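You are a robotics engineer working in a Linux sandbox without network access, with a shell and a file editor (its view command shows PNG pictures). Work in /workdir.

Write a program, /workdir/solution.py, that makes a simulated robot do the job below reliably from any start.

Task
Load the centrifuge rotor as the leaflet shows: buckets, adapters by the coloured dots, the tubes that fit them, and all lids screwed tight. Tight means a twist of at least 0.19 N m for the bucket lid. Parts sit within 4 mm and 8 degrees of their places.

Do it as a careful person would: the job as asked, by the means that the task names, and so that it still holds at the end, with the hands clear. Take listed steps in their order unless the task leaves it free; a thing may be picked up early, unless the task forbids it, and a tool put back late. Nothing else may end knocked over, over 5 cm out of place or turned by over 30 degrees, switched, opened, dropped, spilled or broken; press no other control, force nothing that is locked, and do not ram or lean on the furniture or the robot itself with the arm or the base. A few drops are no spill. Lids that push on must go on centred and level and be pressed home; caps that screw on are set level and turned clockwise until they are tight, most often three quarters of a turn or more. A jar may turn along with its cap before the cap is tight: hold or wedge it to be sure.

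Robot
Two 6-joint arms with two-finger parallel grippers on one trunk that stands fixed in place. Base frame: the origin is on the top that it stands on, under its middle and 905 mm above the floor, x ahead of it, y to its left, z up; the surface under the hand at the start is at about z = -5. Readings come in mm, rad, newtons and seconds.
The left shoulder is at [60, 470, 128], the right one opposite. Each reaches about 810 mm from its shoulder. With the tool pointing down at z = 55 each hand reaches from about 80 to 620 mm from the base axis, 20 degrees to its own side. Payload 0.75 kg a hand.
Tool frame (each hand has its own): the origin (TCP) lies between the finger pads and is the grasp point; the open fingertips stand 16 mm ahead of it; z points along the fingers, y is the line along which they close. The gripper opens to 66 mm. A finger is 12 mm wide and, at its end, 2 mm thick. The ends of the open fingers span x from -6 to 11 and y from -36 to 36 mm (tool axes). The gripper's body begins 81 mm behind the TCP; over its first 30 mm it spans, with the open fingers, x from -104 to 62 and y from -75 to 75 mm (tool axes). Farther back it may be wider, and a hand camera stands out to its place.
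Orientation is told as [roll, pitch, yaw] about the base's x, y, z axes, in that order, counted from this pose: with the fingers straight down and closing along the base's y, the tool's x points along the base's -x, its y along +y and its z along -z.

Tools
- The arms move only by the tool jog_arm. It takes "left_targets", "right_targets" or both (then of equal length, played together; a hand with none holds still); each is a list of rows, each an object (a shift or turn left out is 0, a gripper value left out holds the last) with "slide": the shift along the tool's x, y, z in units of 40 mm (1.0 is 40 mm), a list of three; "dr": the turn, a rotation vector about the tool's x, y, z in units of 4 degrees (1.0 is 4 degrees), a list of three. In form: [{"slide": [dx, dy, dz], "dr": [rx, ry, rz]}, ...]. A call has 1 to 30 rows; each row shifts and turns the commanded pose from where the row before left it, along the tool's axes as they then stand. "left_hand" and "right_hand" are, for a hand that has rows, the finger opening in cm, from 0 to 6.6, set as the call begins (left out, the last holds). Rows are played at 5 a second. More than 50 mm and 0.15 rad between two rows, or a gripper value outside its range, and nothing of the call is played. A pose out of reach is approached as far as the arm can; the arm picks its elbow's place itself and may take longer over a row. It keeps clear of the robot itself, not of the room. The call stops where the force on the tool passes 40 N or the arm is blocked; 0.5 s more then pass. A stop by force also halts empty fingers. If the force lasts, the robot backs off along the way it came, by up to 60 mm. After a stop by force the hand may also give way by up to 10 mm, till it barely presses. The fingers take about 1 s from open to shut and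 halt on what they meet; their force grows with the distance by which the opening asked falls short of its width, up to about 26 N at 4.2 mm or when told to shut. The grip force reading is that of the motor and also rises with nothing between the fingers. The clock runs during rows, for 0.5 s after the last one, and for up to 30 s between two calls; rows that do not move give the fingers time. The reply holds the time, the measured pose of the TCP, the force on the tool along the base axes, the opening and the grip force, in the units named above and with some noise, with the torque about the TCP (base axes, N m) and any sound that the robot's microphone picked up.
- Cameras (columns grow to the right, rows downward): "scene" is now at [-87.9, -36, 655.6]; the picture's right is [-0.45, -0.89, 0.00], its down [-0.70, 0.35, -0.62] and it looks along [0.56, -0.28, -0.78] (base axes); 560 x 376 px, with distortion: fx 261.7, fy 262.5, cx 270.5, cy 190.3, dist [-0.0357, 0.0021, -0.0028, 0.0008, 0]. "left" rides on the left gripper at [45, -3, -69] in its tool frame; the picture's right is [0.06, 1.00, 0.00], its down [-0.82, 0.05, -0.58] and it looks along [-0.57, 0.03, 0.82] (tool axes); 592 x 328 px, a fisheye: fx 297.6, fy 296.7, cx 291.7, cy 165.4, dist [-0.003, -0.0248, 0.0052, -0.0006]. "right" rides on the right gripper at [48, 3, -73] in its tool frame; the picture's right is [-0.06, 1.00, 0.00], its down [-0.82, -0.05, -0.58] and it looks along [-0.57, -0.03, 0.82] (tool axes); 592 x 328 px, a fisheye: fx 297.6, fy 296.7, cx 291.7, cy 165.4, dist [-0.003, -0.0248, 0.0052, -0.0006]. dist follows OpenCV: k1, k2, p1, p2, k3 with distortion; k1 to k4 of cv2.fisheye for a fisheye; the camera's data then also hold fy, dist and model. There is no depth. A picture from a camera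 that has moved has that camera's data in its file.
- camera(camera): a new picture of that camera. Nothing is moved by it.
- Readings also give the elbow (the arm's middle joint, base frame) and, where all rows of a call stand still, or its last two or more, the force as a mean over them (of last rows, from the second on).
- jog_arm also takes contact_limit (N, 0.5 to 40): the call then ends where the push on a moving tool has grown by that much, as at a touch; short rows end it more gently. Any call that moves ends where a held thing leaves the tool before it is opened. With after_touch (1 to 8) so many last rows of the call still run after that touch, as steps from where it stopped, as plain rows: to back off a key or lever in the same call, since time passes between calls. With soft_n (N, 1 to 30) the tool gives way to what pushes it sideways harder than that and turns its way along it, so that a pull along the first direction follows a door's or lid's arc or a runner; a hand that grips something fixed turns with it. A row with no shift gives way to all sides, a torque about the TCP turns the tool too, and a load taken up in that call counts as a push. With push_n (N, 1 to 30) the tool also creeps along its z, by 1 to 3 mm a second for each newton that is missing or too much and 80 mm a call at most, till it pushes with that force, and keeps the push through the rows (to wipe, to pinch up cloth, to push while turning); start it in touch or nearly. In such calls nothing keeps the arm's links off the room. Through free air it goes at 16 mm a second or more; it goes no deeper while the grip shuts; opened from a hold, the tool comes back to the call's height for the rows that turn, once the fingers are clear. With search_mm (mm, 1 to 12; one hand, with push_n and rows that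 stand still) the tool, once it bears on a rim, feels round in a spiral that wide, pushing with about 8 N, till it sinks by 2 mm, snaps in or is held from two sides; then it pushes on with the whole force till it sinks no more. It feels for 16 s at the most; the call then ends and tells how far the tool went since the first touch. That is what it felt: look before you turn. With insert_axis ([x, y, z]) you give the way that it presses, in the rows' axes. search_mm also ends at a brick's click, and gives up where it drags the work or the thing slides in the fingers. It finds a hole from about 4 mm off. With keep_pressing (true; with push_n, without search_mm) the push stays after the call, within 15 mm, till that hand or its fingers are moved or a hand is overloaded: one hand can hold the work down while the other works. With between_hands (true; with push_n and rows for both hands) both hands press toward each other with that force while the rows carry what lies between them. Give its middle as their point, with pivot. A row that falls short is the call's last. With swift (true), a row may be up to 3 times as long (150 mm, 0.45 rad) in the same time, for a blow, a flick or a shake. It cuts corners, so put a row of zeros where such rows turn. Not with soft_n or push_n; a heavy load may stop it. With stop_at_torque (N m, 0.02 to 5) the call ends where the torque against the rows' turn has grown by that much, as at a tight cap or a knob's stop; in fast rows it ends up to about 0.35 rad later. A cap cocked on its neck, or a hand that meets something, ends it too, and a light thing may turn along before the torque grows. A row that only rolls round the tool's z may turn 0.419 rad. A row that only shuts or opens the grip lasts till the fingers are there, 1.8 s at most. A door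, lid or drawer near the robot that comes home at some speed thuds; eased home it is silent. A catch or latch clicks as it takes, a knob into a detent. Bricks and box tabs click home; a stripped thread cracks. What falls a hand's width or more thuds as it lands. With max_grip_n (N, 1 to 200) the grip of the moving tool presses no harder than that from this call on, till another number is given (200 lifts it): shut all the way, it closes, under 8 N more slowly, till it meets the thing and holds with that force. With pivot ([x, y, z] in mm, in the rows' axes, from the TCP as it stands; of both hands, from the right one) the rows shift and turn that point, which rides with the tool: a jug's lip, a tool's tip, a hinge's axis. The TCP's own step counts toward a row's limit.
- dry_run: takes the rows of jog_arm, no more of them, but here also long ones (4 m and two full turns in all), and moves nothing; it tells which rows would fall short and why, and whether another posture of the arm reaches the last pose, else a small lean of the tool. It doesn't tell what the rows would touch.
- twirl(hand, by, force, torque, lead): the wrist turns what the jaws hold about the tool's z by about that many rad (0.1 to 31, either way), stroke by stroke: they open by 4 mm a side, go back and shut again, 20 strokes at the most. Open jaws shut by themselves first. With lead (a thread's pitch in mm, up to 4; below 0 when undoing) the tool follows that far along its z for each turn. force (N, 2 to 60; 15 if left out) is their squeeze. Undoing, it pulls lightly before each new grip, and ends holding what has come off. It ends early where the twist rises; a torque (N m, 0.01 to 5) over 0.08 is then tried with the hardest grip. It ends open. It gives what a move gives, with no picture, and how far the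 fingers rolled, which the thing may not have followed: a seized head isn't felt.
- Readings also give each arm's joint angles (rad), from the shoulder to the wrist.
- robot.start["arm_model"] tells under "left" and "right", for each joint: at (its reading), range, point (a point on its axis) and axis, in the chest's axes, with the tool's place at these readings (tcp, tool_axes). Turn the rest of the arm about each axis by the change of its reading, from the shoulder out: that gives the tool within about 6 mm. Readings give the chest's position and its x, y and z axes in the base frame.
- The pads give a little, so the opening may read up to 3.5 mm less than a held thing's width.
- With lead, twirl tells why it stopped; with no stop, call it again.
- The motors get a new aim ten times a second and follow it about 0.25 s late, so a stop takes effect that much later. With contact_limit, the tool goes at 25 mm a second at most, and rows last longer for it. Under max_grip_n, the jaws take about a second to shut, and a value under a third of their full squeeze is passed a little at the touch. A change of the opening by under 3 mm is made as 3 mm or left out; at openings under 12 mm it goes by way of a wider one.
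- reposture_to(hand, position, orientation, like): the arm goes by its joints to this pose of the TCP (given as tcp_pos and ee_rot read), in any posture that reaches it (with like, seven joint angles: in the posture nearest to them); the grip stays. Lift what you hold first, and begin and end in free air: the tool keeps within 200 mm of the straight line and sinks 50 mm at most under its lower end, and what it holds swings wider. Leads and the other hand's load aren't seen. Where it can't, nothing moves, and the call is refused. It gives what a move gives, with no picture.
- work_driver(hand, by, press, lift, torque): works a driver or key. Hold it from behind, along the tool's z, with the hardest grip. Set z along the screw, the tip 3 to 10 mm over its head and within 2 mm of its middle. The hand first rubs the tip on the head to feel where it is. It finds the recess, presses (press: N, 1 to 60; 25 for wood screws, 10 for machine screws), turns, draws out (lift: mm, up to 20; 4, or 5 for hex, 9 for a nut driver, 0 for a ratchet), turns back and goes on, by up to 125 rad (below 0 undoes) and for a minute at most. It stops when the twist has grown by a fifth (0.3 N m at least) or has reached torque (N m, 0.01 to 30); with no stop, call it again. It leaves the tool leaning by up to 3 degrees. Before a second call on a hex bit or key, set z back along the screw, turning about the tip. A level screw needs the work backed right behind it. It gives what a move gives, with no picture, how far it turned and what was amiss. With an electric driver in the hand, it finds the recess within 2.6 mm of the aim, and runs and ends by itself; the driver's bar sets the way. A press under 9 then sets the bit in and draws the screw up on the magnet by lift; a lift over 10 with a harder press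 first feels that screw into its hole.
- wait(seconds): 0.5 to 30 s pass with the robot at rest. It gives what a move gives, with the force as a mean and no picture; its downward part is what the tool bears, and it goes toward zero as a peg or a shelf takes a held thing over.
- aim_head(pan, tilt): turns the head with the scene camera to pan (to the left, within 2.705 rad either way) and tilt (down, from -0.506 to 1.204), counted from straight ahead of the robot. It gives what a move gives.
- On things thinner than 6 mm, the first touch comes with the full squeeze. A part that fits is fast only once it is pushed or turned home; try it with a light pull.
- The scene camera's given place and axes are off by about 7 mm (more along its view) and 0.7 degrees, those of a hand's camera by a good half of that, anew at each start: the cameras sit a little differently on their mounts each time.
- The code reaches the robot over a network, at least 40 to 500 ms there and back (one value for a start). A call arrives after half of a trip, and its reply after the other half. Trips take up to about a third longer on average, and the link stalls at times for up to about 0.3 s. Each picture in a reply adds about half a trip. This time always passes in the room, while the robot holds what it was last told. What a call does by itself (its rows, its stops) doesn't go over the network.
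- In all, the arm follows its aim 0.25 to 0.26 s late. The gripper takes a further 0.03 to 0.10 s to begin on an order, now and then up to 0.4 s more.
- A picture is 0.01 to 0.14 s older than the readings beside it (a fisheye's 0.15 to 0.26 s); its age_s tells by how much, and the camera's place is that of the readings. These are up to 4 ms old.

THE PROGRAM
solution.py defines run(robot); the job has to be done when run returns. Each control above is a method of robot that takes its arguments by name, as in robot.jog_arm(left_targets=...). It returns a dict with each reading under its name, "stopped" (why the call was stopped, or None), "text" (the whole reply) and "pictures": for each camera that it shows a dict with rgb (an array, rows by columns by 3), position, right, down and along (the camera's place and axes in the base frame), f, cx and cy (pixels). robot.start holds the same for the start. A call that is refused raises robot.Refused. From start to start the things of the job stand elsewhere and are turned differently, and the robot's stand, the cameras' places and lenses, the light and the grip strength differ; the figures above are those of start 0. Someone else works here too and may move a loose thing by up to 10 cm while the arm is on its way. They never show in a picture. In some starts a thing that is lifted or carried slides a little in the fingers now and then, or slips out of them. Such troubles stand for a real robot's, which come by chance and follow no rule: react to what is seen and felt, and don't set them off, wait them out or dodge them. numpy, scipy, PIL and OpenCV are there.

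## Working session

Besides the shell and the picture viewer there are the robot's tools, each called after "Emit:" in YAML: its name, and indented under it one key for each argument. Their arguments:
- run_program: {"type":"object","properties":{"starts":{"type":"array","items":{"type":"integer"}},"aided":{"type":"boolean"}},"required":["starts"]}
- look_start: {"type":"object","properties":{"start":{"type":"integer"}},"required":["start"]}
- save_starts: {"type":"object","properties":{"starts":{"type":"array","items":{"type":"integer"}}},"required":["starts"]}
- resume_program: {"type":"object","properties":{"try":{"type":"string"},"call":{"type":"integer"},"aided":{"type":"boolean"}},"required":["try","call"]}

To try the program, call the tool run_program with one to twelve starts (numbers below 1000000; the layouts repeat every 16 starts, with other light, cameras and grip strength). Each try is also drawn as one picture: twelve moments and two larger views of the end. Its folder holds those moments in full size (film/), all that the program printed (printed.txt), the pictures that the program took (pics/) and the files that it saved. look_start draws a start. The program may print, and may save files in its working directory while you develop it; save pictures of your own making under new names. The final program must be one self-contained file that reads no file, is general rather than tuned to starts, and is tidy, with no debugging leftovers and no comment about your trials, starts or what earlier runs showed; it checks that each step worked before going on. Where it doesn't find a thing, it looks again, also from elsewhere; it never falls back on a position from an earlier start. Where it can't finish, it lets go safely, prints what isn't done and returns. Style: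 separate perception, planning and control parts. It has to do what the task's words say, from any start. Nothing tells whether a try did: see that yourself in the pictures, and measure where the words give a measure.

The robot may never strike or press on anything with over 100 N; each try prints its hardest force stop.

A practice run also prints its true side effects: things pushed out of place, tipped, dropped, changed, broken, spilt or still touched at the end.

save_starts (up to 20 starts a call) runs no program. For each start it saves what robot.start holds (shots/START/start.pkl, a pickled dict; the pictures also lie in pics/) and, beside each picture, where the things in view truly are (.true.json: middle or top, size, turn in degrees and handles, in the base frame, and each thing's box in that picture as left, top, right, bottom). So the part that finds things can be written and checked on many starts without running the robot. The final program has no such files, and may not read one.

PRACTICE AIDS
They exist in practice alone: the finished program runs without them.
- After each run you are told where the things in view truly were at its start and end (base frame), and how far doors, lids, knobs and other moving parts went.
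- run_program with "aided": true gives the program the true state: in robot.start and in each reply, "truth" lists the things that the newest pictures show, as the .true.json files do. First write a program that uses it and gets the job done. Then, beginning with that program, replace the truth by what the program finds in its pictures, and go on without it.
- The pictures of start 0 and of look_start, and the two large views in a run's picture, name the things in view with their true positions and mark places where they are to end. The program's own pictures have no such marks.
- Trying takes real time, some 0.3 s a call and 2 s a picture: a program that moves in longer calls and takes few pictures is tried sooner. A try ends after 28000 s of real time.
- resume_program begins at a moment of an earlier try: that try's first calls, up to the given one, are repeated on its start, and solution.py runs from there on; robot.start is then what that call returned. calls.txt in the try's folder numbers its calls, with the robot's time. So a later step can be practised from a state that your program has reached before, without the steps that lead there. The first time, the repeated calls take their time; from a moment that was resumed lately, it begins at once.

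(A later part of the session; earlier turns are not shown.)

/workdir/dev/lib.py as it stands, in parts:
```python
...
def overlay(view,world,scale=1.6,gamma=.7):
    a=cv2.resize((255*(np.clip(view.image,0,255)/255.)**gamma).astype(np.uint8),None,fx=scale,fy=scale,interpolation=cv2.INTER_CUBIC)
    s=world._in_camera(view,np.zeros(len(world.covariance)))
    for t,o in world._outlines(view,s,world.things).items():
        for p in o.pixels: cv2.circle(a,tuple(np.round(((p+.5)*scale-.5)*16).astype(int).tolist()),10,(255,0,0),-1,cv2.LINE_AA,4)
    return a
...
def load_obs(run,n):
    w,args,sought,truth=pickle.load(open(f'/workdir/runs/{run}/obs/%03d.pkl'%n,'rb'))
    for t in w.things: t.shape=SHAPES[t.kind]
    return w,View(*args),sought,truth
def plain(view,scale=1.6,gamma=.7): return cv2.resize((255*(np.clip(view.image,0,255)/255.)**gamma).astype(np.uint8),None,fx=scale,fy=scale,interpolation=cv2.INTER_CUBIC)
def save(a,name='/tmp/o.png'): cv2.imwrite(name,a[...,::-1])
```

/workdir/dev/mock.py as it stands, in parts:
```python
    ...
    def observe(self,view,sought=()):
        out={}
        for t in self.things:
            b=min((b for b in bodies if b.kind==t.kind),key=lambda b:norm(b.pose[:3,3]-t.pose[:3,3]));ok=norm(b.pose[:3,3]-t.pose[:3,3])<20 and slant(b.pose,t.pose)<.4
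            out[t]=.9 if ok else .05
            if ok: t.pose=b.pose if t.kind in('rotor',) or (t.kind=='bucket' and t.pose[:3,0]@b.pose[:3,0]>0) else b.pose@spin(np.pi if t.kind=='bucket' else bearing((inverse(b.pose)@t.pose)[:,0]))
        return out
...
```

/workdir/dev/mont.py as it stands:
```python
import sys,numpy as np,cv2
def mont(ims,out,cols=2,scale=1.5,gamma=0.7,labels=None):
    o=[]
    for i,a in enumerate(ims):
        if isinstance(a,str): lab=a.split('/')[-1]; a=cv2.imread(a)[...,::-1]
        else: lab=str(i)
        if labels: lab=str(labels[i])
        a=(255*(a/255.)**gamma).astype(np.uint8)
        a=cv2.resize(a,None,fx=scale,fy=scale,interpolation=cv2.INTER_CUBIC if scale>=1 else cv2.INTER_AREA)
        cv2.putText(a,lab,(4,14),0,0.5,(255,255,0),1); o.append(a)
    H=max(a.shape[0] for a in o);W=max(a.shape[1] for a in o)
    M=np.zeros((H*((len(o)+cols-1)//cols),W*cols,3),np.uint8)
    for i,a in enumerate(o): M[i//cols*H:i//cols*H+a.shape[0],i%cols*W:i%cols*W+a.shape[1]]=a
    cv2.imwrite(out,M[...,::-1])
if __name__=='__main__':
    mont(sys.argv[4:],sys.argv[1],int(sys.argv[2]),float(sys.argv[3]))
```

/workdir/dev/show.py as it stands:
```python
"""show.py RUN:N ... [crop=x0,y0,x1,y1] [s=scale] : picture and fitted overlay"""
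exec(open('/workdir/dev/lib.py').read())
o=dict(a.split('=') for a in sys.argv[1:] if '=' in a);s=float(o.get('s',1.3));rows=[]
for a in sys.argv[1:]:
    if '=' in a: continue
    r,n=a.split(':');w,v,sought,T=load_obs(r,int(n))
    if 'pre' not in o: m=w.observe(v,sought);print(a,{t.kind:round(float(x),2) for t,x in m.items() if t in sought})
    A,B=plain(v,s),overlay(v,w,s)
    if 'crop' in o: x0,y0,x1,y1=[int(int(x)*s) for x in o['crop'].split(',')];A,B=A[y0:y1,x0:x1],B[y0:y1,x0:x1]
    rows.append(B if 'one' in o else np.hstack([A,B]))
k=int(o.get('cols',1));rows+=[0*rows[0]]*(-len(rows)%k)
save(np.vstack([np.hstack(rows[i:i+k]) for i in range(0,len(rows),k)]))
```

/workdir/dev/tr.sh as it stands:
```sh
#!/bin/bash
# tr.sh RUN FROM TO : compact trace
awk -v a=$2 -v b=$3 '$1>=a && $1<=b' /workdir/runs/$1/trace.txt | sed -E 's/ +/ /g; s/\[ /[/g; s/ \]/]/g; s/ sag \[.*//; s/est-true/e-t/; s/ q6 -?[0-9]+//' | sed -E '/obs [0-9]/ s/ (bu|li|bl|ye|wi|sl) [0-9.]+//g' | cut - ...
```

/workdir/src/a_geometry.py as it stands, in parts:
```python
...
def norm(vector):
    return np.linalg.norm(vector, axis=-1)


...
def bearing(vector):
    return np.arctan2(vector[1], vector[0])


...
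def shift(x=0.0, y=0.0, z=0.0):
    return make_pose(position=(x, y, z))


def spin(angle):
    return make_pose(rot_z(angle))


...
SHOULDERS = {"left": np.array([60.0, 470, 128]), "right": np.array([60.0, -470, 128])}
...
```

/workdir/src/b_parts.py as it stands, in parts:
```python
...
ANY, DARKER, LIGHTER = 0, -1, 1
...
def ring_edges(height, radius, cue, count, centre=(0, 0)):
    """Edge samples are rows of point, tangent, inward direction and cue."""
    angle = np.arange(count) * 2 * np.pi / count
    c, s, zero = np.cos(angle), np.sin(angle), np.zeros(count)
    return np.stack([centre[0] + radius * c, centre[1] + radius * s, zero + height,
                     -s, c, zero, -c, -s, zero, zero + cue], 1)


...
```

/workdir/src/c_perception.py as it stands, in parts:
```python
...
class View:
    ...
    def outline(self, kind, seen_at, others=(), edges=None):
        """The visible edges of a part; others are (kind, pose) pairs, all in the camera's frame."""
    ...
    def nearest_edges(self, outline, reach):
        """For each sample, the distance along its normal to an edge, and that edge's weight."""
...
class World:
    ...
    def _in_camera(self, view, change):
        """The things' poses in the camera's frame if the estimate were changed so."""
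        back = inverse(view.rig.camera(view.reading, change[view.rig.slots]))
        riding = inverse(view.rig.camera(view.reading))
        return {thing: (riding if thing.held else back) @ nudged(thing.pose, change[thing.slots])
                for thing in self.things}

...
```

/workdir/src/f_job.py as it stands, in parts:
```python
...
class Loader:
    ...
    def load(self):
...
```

View /tmp/o.png

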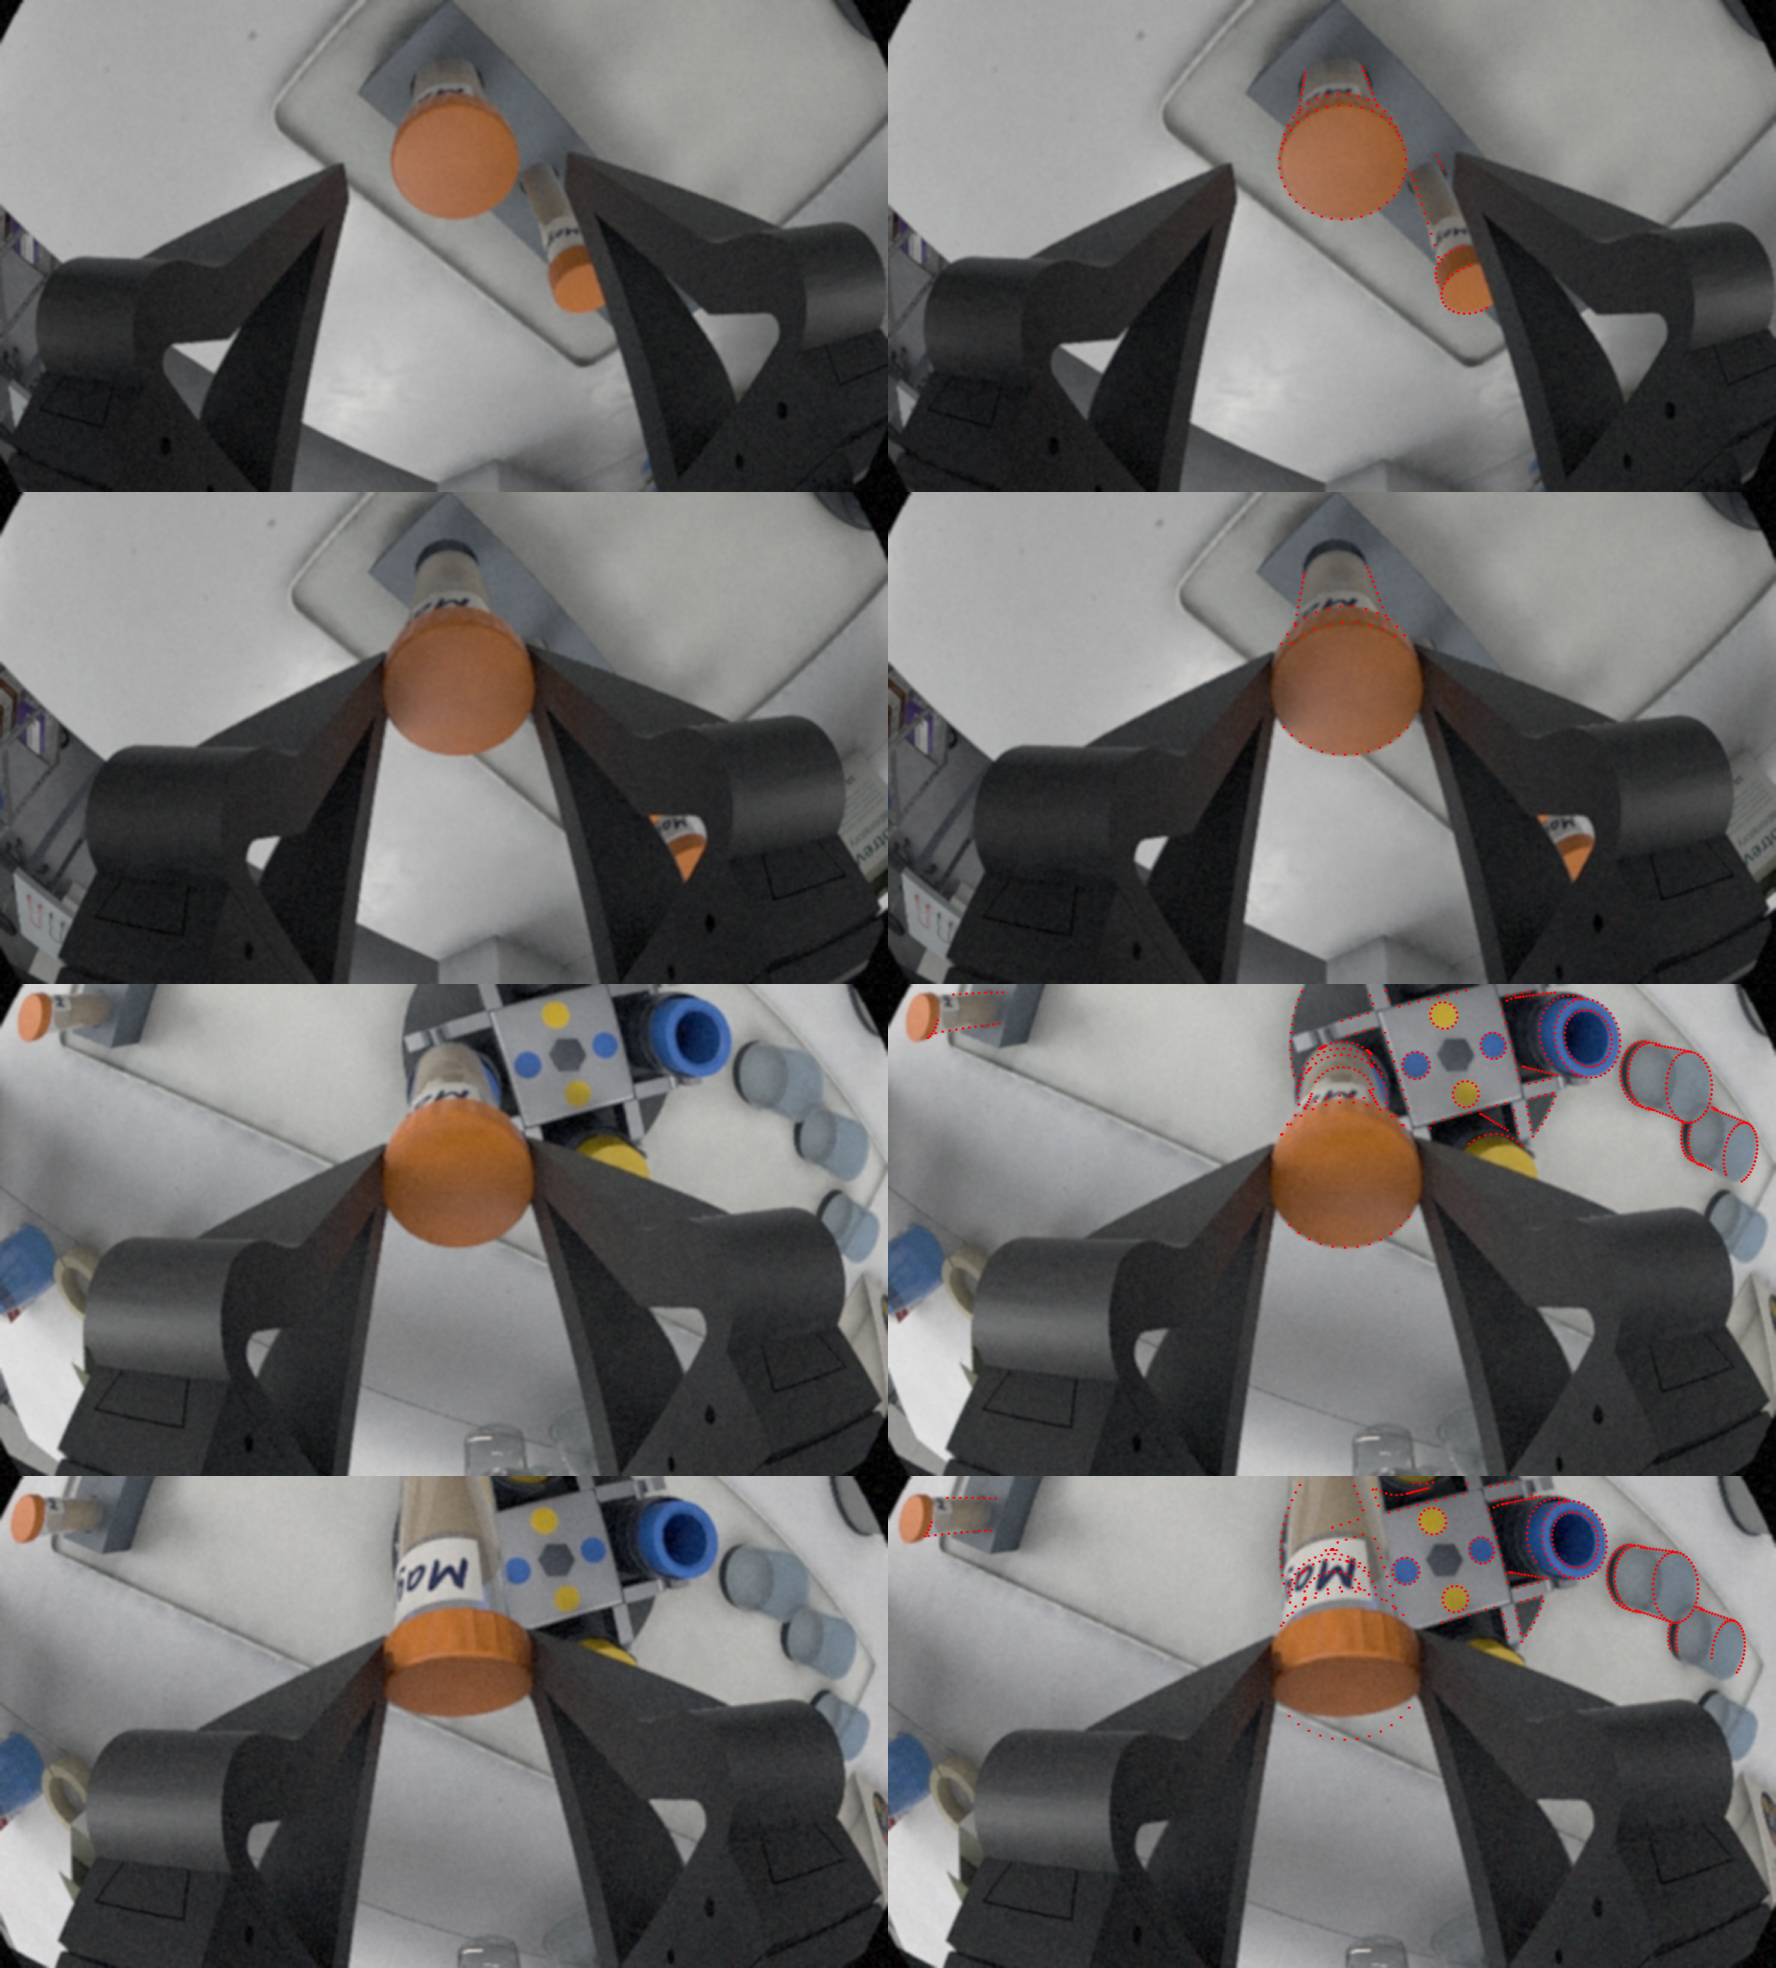

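```bash
cd /workdir && python3 dev/show.py 013_start0:67 013_start0:68 013_start3:69 013_start3:70 013_start3:71 013_start3:75 pre=1 s=4 crop=250,10,360,110 cols=2; dev/tr.sh 013_start3 222 256
```

```text
 222 go r 16 [404.7 -664.7 179.1] err [-1.7 -0.2 1.6] [0. -0.2 -0.] F [-11.2 6.9 -5.2] Tz 0.02 w 44.1
 223 obs 67 sl* 0.95
 223 slim tube moved [-0.9 0. -0.] [0.1 0.4 0.] at [403.6 -663.3 4.] e-t [-1. 2.6 -3.8] tilt 0.5/0 yaw -83
 224 go r 5 [405.6 -665.4 144.6] err [-0.7 -0.7 0.2] [-0.3 -0. -0.2] F [-0.3 -1.2 5.2] Tz 0.03 w 44.1
 225 obs 68 sl* 0.88
 225 slim tube moved [-0.6 0.6 0.] [0.2 0.2 -0.] at [402.9 -662.7 4.] e-t [-1.4 2.9 -3.8] tilt 0.8/0 yaw -83
 226 go r 5 [406.8 -665. 124.1] err [0.7 -0.5 1.6] [-0.1 -0.2 0.2] F [1.1 -1.4 5.7] Tz 0.02 w 44.1
 228 go r 8 [406.7 -664.2 174.3] err [-0.4 -0.1 1.4] [0. 0.2 0.1] F [2. -0.1 -7.4] Tz -0.04 w 20.4 foot 55.4 e-t [-2.1 2.9 -3.4] tilt 1.0/1 yaw -83
 229 obs 69 sl* 0.80
 229 slim tube moved [10.2 -5.1 -0.3] [-3. -5. -1.] at [412.2 -667.8 55.1] e-t [3.1 0.8 -3.9] tilt 4.8/1 yaw -83
 229 > insert
 230 go r 20 [373. -281. 244.6] err [0.7 -0.5 -2.7] [-0.3 0.1 0.2] F [-8.6 -7.3 -4.8] Tz 0.00 w 20.4 foot 125.3 e-t [0.8 5.7 -3.4] tilt 0.4/5 yaw -16
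 230 > line_up
 231 go r 2 [372.6 -279.9 237.1] err [0.2 0.6 -0.7] [0. -0. -0.3] F [13.5 7.1 4.7] Tz 0.00 w 20.4 foot 117.8 e-t [1.5 5.2 -3.9] tilt 0.6/4 yaw -16
 232 obs 70 ro 1.00 sl* 0.79
 232 slim tube moved [-0.9 -3.1 0.6] [-1.6 0.2 -0.2] at [370.1 -284.5 118.4] e-t [0.8 3.7 -3.4] tilt 1.3/4 yaw -16
 233 go r 2 [371.8 -280.7 228.4] err [-0.7 0. 0.2] [-0.1 0.3 -0.2] F [12.3 8.6 4.6] Tz -0.01 w 20.4 foot 109.3 e-t [0.3 3.6 -3.5] tilt 0.3/4 yaw -16
 234 go r 3 [373.2 -280.1 248.8] err [0.8 0.7 1.6] [0.2 -0.2 0.1] F [-10.8 -5.4 -7.2] Tz -0.03 w 20.4 foot 129.6 e-t [0.2 4.5 -3.2] tilt 0.8/3 yaw -16
 235 go r 3 [372.6 -281.8 237.] err [0.2 -1.1 -0.8] [0. -0.1 0.2] F [12.7 8. 5.1] Tz 0.02 w 20.4 foot 117.8 e-t [0.6 3.6 -3.] tilt 0.7/3 yaw -16
 236 obs 71 ro 1.00 sl* 0.81
 236 slim tube moved [0. -0. 0.1] [-0. -0.2 -0.1] at [371.2 -283. 117.9] e-t [0.4 3.7 -2.9] tilt 0.9/3 yaw -16
 237 go r 2 [372.8 -281.2 226.8] err [0.1 -0.4 -1.3] [-0.1 -0. 0.] F [0.4 -0.4 6.2] Tz 0.00 w 20.4 foot 107.8 e-t [0.4 4.2 -3.] tilt 0.6/4 yaw -16
 238 go r 2 [373.4 -281. 221.2] err [0.6 -0.2 1.1] [-0.1 -0.2 -0.1] F [3.7 2.3 5.9] Tz 0.00 w 20.4 foot 102.2 e-t [0.2 3.4 -3.6] tilt 0.8/3 yaw -16
 239 go r 3 [373.5 -280.6 212.5] err [0.6 0. 2.4] [0.1 -0.2 -0.1] F [3.2 1.6 5.6] Tz 0.02 w 20.4 foot 93.5 e-t [-0.6 2.9 -3.3] tilt 0.8/2 yaw -15
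 240 go r 8 [373.5 -281. 175.2] err [0.3 -0.5 0.1] [0. -0.4 0.2] F [1.1 0.6 5.3] Tz -0.01 w 20.4 foot 56.2 e-t [-0.4 2.5 -3.6] tilt 1.0/2 yaw -15
 241 go r 6 [374.3 -280.8 150.2] err [1. -0.5 1.1] [-0. -0.2 0.1] F [0.5 -0.5 4.9] Tz 0.03 w 20.4 foot 31.2 e-t [-0.9 2.6 -3.6] tilt 0.7/2 yaw -15
 242 go r 3 [374. -280. 141.3] err [0.5 0.2 1.7] [-0. -0.2 0.1] F [3.1 -0.1 9.9] Tz 0.05 w 20.4 foot 22.3 e-t [-1.2 2.4 -3.5] tilt 0.7/2 yaw -15
 244 go r 6 [377. -278.8 181.2] err [0.1 0.4 0.1] [-0. 0.2 0.] F [0.7 2.1 -6.9] Tz -0.03 w 44.4
 244 > inspect_slot
 245 obs 72 ro 1.00 sl* 0.94
 245 slim tube moved [-0.6 -0.5 -0.1] [-0.3 0.6 -0.] at [371.8 -281.7 21.9] e-t [-1.3 2.2 -3.8] tilt 0.1/2 yaw -15
 245 slot bucket [-0.7 0.8 11.5] e-t [-2.7 2.6 -3.2] tilt 0.7/0 yaw 0
 245 slot yellow adapter [-0.5 0.1 15.8] e-t [-1.6 2.6 -2.9] tilt 1.0/0 yaw -45
 245 slot slim tube [-0.6 -0.7 21.6] e-t [-1.3 2.2 -3.8] tilt 0.1/2 yaw -15
 245 > advance t=415 wall 473
 245 > take right wide tube tilt 0 cost 0.00 slot 0
 246 go r 21 [283.4 -683.9 179.6] err [0.7 -2.5 2.1] [-0.4 -0. 0.2] F [-5.8 6.4 -3.4] Tz 0.03 w 54.3
 247 obs 73 wi* 0.94
 247 wide tube moved [0. -1.9 0.] [-0.8 -0. 0.] at [281.1 -679.3 4.] e-t [-0.9 2.7 -3.7] tilt 0.0/0 yaw -83
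 248 go r 5 [283.4 -681.2 143.9] err [0.8 -0.4 -0.7] [0.3 0.3 -0.1] F [-0.1 -1.2 6.1] Tz 0.00 w 54.3
 249 obs 74 wi* 0.86
 249 wide tube moved [-0.1 0.1 0.] [-0.2 -0.2 0.] at [281. -679.2 4.1] e-t [-1.2 2.9 -3.7] tilt 0.2/0 yaw -83
 250 go r 5 [282.9 -679.9 121.4] err [0.7 0.4 -1.2] [-0.1 0.1 0.] F [0.3 0.4 4.9] Tz -0.01 w 54.3
 252 go r 8 [283. -680.3 171.6] err [0.2 -0.3 1.4] [0. -0. 0.] F [1. -0.7 -8.1] Tz -0.01 w 32.1 foot 55.5 e-t [-2. 2.6 -3.3] tilt 0.2/0 yaw -83
 253 obs 75 wi* 0.76
 253 wide tube moved [17. -17.1 2.1] [-9.5 -9.2 -2.] at [298.2 -696.6 57.6] e-t [6.1 -5. -2.7] tilt 13.4/0 yaw -83
 253 > insert
 254 go r 18 [387.1 -371.7 244.3] err [-0.2 0.6 0.1] [-0.2 -0.1 0.1] F [-10.3 -4.1 -6.1] Tz -0.01 w 32.1 foot 128.0 e-t [7.2 6.4 -4.7] tilt 0.7/13 yaw -18
 254 > line_up
 255 go r 2 [386.9 -371.2 233.] err [-0.5 1.1 -1.7] [0.2 0.2 -0.1] F [4.7 2.7 5.1] Tz -0.02 w 32.1 foot 116.7 e-t [7.8 6.4 -5.] tilt 0.4/13 yaw -18
 256 obs 76 ro 0.99 wi* 0.78
 256 wide tube moved [4.2 -0.5 0.6] [-0.4 -2.3 -0.9] at [387.3 -373. 117.4] e-t [9.7 6.3 -4.4] tilt 2.6/13 yaw -18
```

View /tmp/o.png

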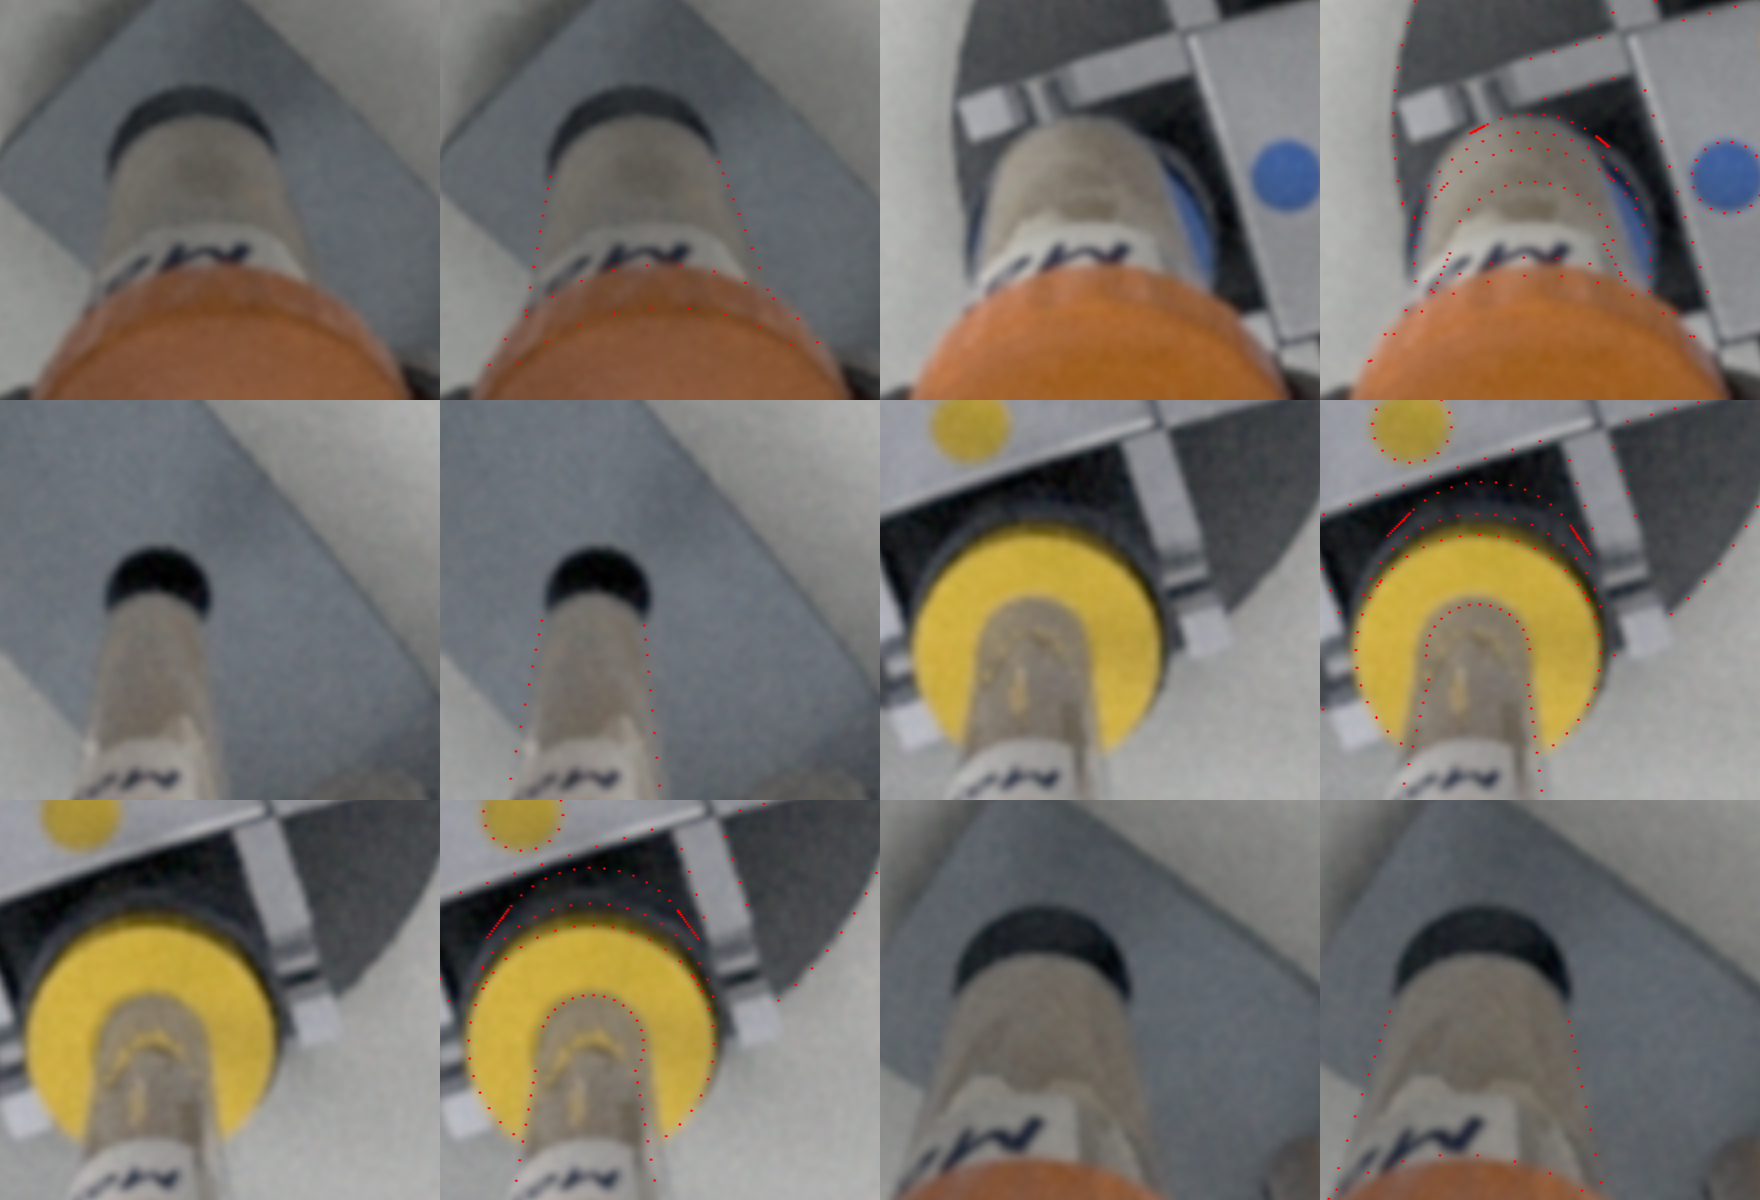

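```bash
cd /workdir && cat > /tmp/t1.py <<'E'
exec(open('/workdir/dev/lib.py').read())
for s in [0,1,2,3,4,5,6,7,8,10,11,12,13,14,15]:
    T=pickle.load(open(f'/tmp/mock{s}/truth.pkl','rb'));r=T[0][1]
    S=[(r@spin(q*np.pi/2)@shift(68))[:2,3] for q in range(4)]
    d=lambda p:'%d/%d'%(norm(p-SHOULDERS['left'][:2]),norm(p-SHOULDERS['right'][:2]))
    print(s,r[:2,3].round(),'yaw %.0f'%np.degrees(bearing(T[1][1][:,0])),'slots',*map(d,S),'| bu',*[d(p[:2,3]) for k,p in T if k=='bucket'],'| li',*[d(p[:2,3]) for k,p in T if k=='lid'],'| ad',*[d(p[:2,3]).split('/')[1] for k,p in T if 'adap' in k],'| tu',*[d(p[:2,3]).split('/')[1] for k,p in T if 'tube' in k])
E
python3 /tmp/t1.py; grep -n "obs .*bu\*" runs/013_start0/trace.txt | cut -c1-110 | head -30
```

```text
0 [ 315. -250.] yaw 5 slots 731/403 706/332 800/269 823/353 | bu 601/457 635/515 507/540 547/591 | li 578/409 485/496 406/601 447/641 | ad 214 303 305 217 | tu 227 278 334 391
1 [ 317. -194.] yaw 8 slots 678/444 655/375 750/309 770/389 | bu 548/501 580/558 453/585 492/635 | li 528/454 434/541 353/646 392/686 | ad 242 329 321 231 | tu 222 279 337 397
2 [ 351. -241.] yaw 7 slots 736/436 709/360 803/304 827/391 | bu 605/480 641/544 512/560 554/615 | li 581/427 488/510 411/615 453/659 | ad 256 346 349 260 | tu 265 319 375 433
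3 [ 332. -338.] yaw 7 slots 816/364 796/279 891/242 909/337 | bu 686/391 714/461 590/466 622/526 | li 669/332 575/412 491/517 521/565 | ad 234 321 347 268 | tu 305 347 395 446
4 [ 346. -278.] yaw 11 slots 763/408 746/325 841/283 857/375 | bu 634/439 659/508 536/513 566/574 | li 620/379 526/459 438/564 466/612 | ad 258 348 364 279 | tu 301 350 402 457
5 [329. -52.] yaw 4 slots 565/564 524/511 615/430 650/492 | bu 435/641 489/688 355/731 419/772 | li 395/605 308/695 258/799 329/832 | ad 332 401 360 281 | tu 214 273 334 395
6 [305.  45.] yaw -8 slots 487/631 423/604 503/510 558/542 | bu 372/734 448/760 324/831 409/854 | li 303/718 244/812 258/912 348/929 | ad 394 428 359 318 | tu 222 251 290 336
7 [ 304. -253.] yaw 4 slots 730/394 704/325 799/259 822/342 | bu 599/451 634/508 506/536 546/584 | li 577/406 483/494 405/599 446/636 | ad 200 289 290 202 | tu 213 264 319 376
8 [318. -66.] yaw 2 slots 573/546 531/496 622/412 658/471 | bu 444/626 498/670 364/718 428/756 | li 403/593 316/684 267/788 338/818 | ad 311 378 336 258 | tu 188 248 308 369
10 [268.  32.] yaw -9 slots 477/602 418/582 501/486 551/511 | bu 357/710 430/731 303/808 386/827 | li 294/699 228/794 232/892 321/905 | ad 369 395 323 291 | tu 196 216 250 293
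11 [ 322. -283.] yaw 0 slots 770/389 736/317 829/255 859/339 | bu 639/442 681/501 549/526 597/576 | li 607/396 517/483 448/588 498/627 | ad 202 291 296 209 | tu 224 274 328 384
12 [ 334. -238.] yaw 11 slots 722/425 704/347 799/294 815/383 | bu 592/466 619/531 495/544 527/601 | li 578/411 484/494 397/599 426/644 | ad 252 342 349 262 | tu 272 324 379 436
13 [ 298. -325.] yaw 8 slots 791/342 776/260 872/216 885/309 | bu 662/379 685/444 564/458 591/513 | li 651/325 556/410 467/515 490/557 | ad 202 289 314 236 | tu 277 317 364 414
14 [ 311. -245.] yaw 3 slots 727/404 698/336 792/269 817/350 | bu 596/463 634/519 504/548 548/596 | li 570/418 478/506 403/611 448/649 | ad 206 295 293 204 | tu 209 262 318 376
15 [ 339. -232.] yaw 10 slots 720/432 699/355 795/300 813/388 | bu 590/475 619/539 494/554 528/609 | li 573/421 479/503 394/609 428/653 | ad 255 345 349 261 | tu 268 321 377 435
34:  31      obs 12 ro 0.88 bu* 0.80 bu 0.98 bu 0.86 bu 0.82 li 0.68 li 0.79 sag [-0.1 -0.   0.1]
38:  33      obs 14 ro 0.94 bu* 0.84 bu 0.93 bu 0.81 bu 0.82 li 0.73 li 0.80 sag [-0.1  0.1 -0. ]
43:  37      obs 16 ro 0.94 bu* 0.89 bu 0.95 bu 0.76 bu 0.81 li 0.59 li 0.72 li 0.68 sag [-0.   0.1  0.3]
49:  40        obs 17 ro 0.97 bu* 0.42 bu 0.98 bu 0.93 li 0.77 li 0.66 li 0.85 li 1.00 sag [-0.1  0.1 -0.2]
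57:  46        obs 18 ro 0.96 bu* 0.62 bu 0.95 bu 0.79 bu 0.86 li 0.81 li 0.67 li 0.74 li 0.87 sag [-0.  -0.1 
67:  55        obs 19 ro 0.93 bu* 0.49 bu 1.00 bu 0.82 bu 0.71 li 0.77 li 0.77 sag [-0.2  0.1 -0.2]
76:  58      obs 20 bu* 0.86 bu 0.93 bu 0.84 li 0.76 li 0.73 sag [-0.1  0.  -0.1]
80:  60      obs 22 bu* 0.92 bu 0.93 bu 0.81 li 0.80 li 0.73 sag [0.  0.  0.2]
85:  64      obs 24 bu* 0.90 bu 0.90 bu 0.63 li 0.66 li 0.72 sag [-0.  -0.3 -0.1]
91:  67        obs 25 ro 0.96 bu* 0.74 bu 1.00 bu 0.87 li 0.83 li 0.80 li 0.86 sag [-0.1  0.1 -0.1]
101:  76        obs 26 ro 0.97 bu* 0.59 bu 0.95 bu 0.92 li 0.85 li 0.77 li 0.84 sag [-0.2  0.  -0. ]
107:  78      obs 27 ro 0.97 bu 0.58 bu* 0.68 bu 0.75 li 0.82 li 0.80 li 0.73 li 0.81 sag [-0.   0.1 -0.2]
111:  80      obs 29 ro 0.98 bu 0.55 bu* 0.69 bu 0.72 li 0.84 li 0.81 li 0.84 sag [-0.   0.1  0. ]
116:  84      obs 31 ro 0.96 bu 0.65 bu* 0.88 li 0.90 li 0.76 li 0.85 sag [-0.3 -0.1  0.2]
122:  87        obs 32 ro 0.77 bu 0.57 bu 0.82 bu* 0.52 bu 0.84 li 0.52 li 0.82 li 0.89 li 0.85 sag [ 0.1  0.1
129:  92        obs 33 ro 0.90 bu 0.53 bu 1.00 bu* 0.72 bu 0.89 li 0.61 li 0.86 li 0.84 li 0.87 sag [ 0.2 -0.1
139: 101        obs 34 ro 0.89 bu 0.58 bu 0.82 bu* 0.61 bu 0.82 li 0.66 li 0.88 li 0.88 li 0.84 sag [ 0.2  0.2
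145: 103      obs 35 bu* 0.77 li 0.77 li 0.65 sag [-0.1  0.1 -0. ]
149: 105      obs 37 bu* 0.83 li 0.82 li 0.75 sag [0.2 0.1 0.2]
154: 109      obs 39 bu* 0.89 li 0.75 li 0.65 sag [-0.  -0.   0.1]
160: 112        obs 40 ro 0.95 bl 0.78 bl 0.99 ye 0.94 bu 0.65 bu* 0.74 li 0.75 sag [-0.2 -0.1  0.5]
170: 121        obs 41 ro 0.92 bl 0.63 bl 1.00 bu 0.51 bu 0.77 bu* 0.62 li 0.52 li 0.85 sag [0.  0.1 0.4]
```

```bash
cd /workdir && cat > /tmp/t2.py <<'E'
exec(open('/workdir/dev/lib.py').read())
R=[]
for r,n in [('013_start0',19),('013_start0',34),('013_start3',19),('013_start3',27),('013_start0',17),('013_start0',32)]:
    w,v,sought,T=load_obs(r,n);w.observe(v,sought)
    s=3;A,B=plain(v,s,.5),overlay(v,w,s,.5);R.append(np.hstack([A[0:600,600:1230],B[0:600,600:1230]]))
save(cv2.resize(np.vstack([np.hstack(R[i:i+2]) for i in (0,2,4)]),None,fx=.75,fy=.75,interpolation=cv2.INTER_AREA))
for r,n in [('013_start0',67),('013_start3',69),('013_start3',75)]:
    w,v,sought,T=load_obs(r,n);t=sought[0];s=w._in_camera(v,np.zeros(len(w.covariance)))[t]
    for z in (0,2,4):
        o=v.outline(t.kind,s,[],ring_edges(z,t.shape.barrels[1][2],ANY,30));d,wt=v.nearest_edges(o,3);print(r,n,z,d)
E
python3 /tmp/t2.py
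```

```text
013_start0 67 0 [ 1.5  -0.91 -0.87 -1.26 -1.43 -1.58 -1.62 -1.63 -1.57 -1.54 -1.53 -1.38 -1.4   1.5 ]
013_start0 67 2 [ 1.47 -0.99 -1.02 -1.56 -1.88 -2.05 -2.12 -2.12 -2.02 -1.91 -1.8  -1.61 -1.55  1.45]
013_start0 67 4 [ 1.49 -1.18 -1.19 -1.84 -2.29 -2.51 -2.62 -2.62 -2.48 -2.37 -2.06 -1.78 -1.66  1.43]
013_start3 69 0 [-1.98 -2.23 -2.58 -2.96 -3.   -3.    2.48  2.71 -3.   -2.89 -2.55 -2.15 -1.51 -1.01 -0.69 -0.35 -0.31]
013_start3 69 2 [-1.77 -2.11 -2.56 -3.   -3.   -3.    1.83  2.06  2.56  1.97 -3.   -2.53 -1.8  -1.2  -0.69 -0.27 -0.16]
013_start3 69 4 [-1.56 -1.95 -2.59 -3.   -3.   -3.    1.13  1.4   1.69  1.31 -3.   -2.91 -2.12 -1.33 -0.63 -0.2   0.01]
013_start3 75 0 [ 1.22  1.29  2.7  -0.19 -1.42  1.57  1.85 -1.48 -0.6  -0.58 -3.   -3.    2.49 -1.4 ]
013_start3 75 2 [ 1.28  1.06  2.35  2.97 -2.    0.95  1.22  1.86 -1.13 -1.06 -3.   -3.   -1.91  1.74]
013_start3 75 4 [ 1.33  0.93  1.88  2.54 -2.79  0.35  0.62  1.18 -1.7  -1.76 -3.    2.76  1.96  1.81]
```

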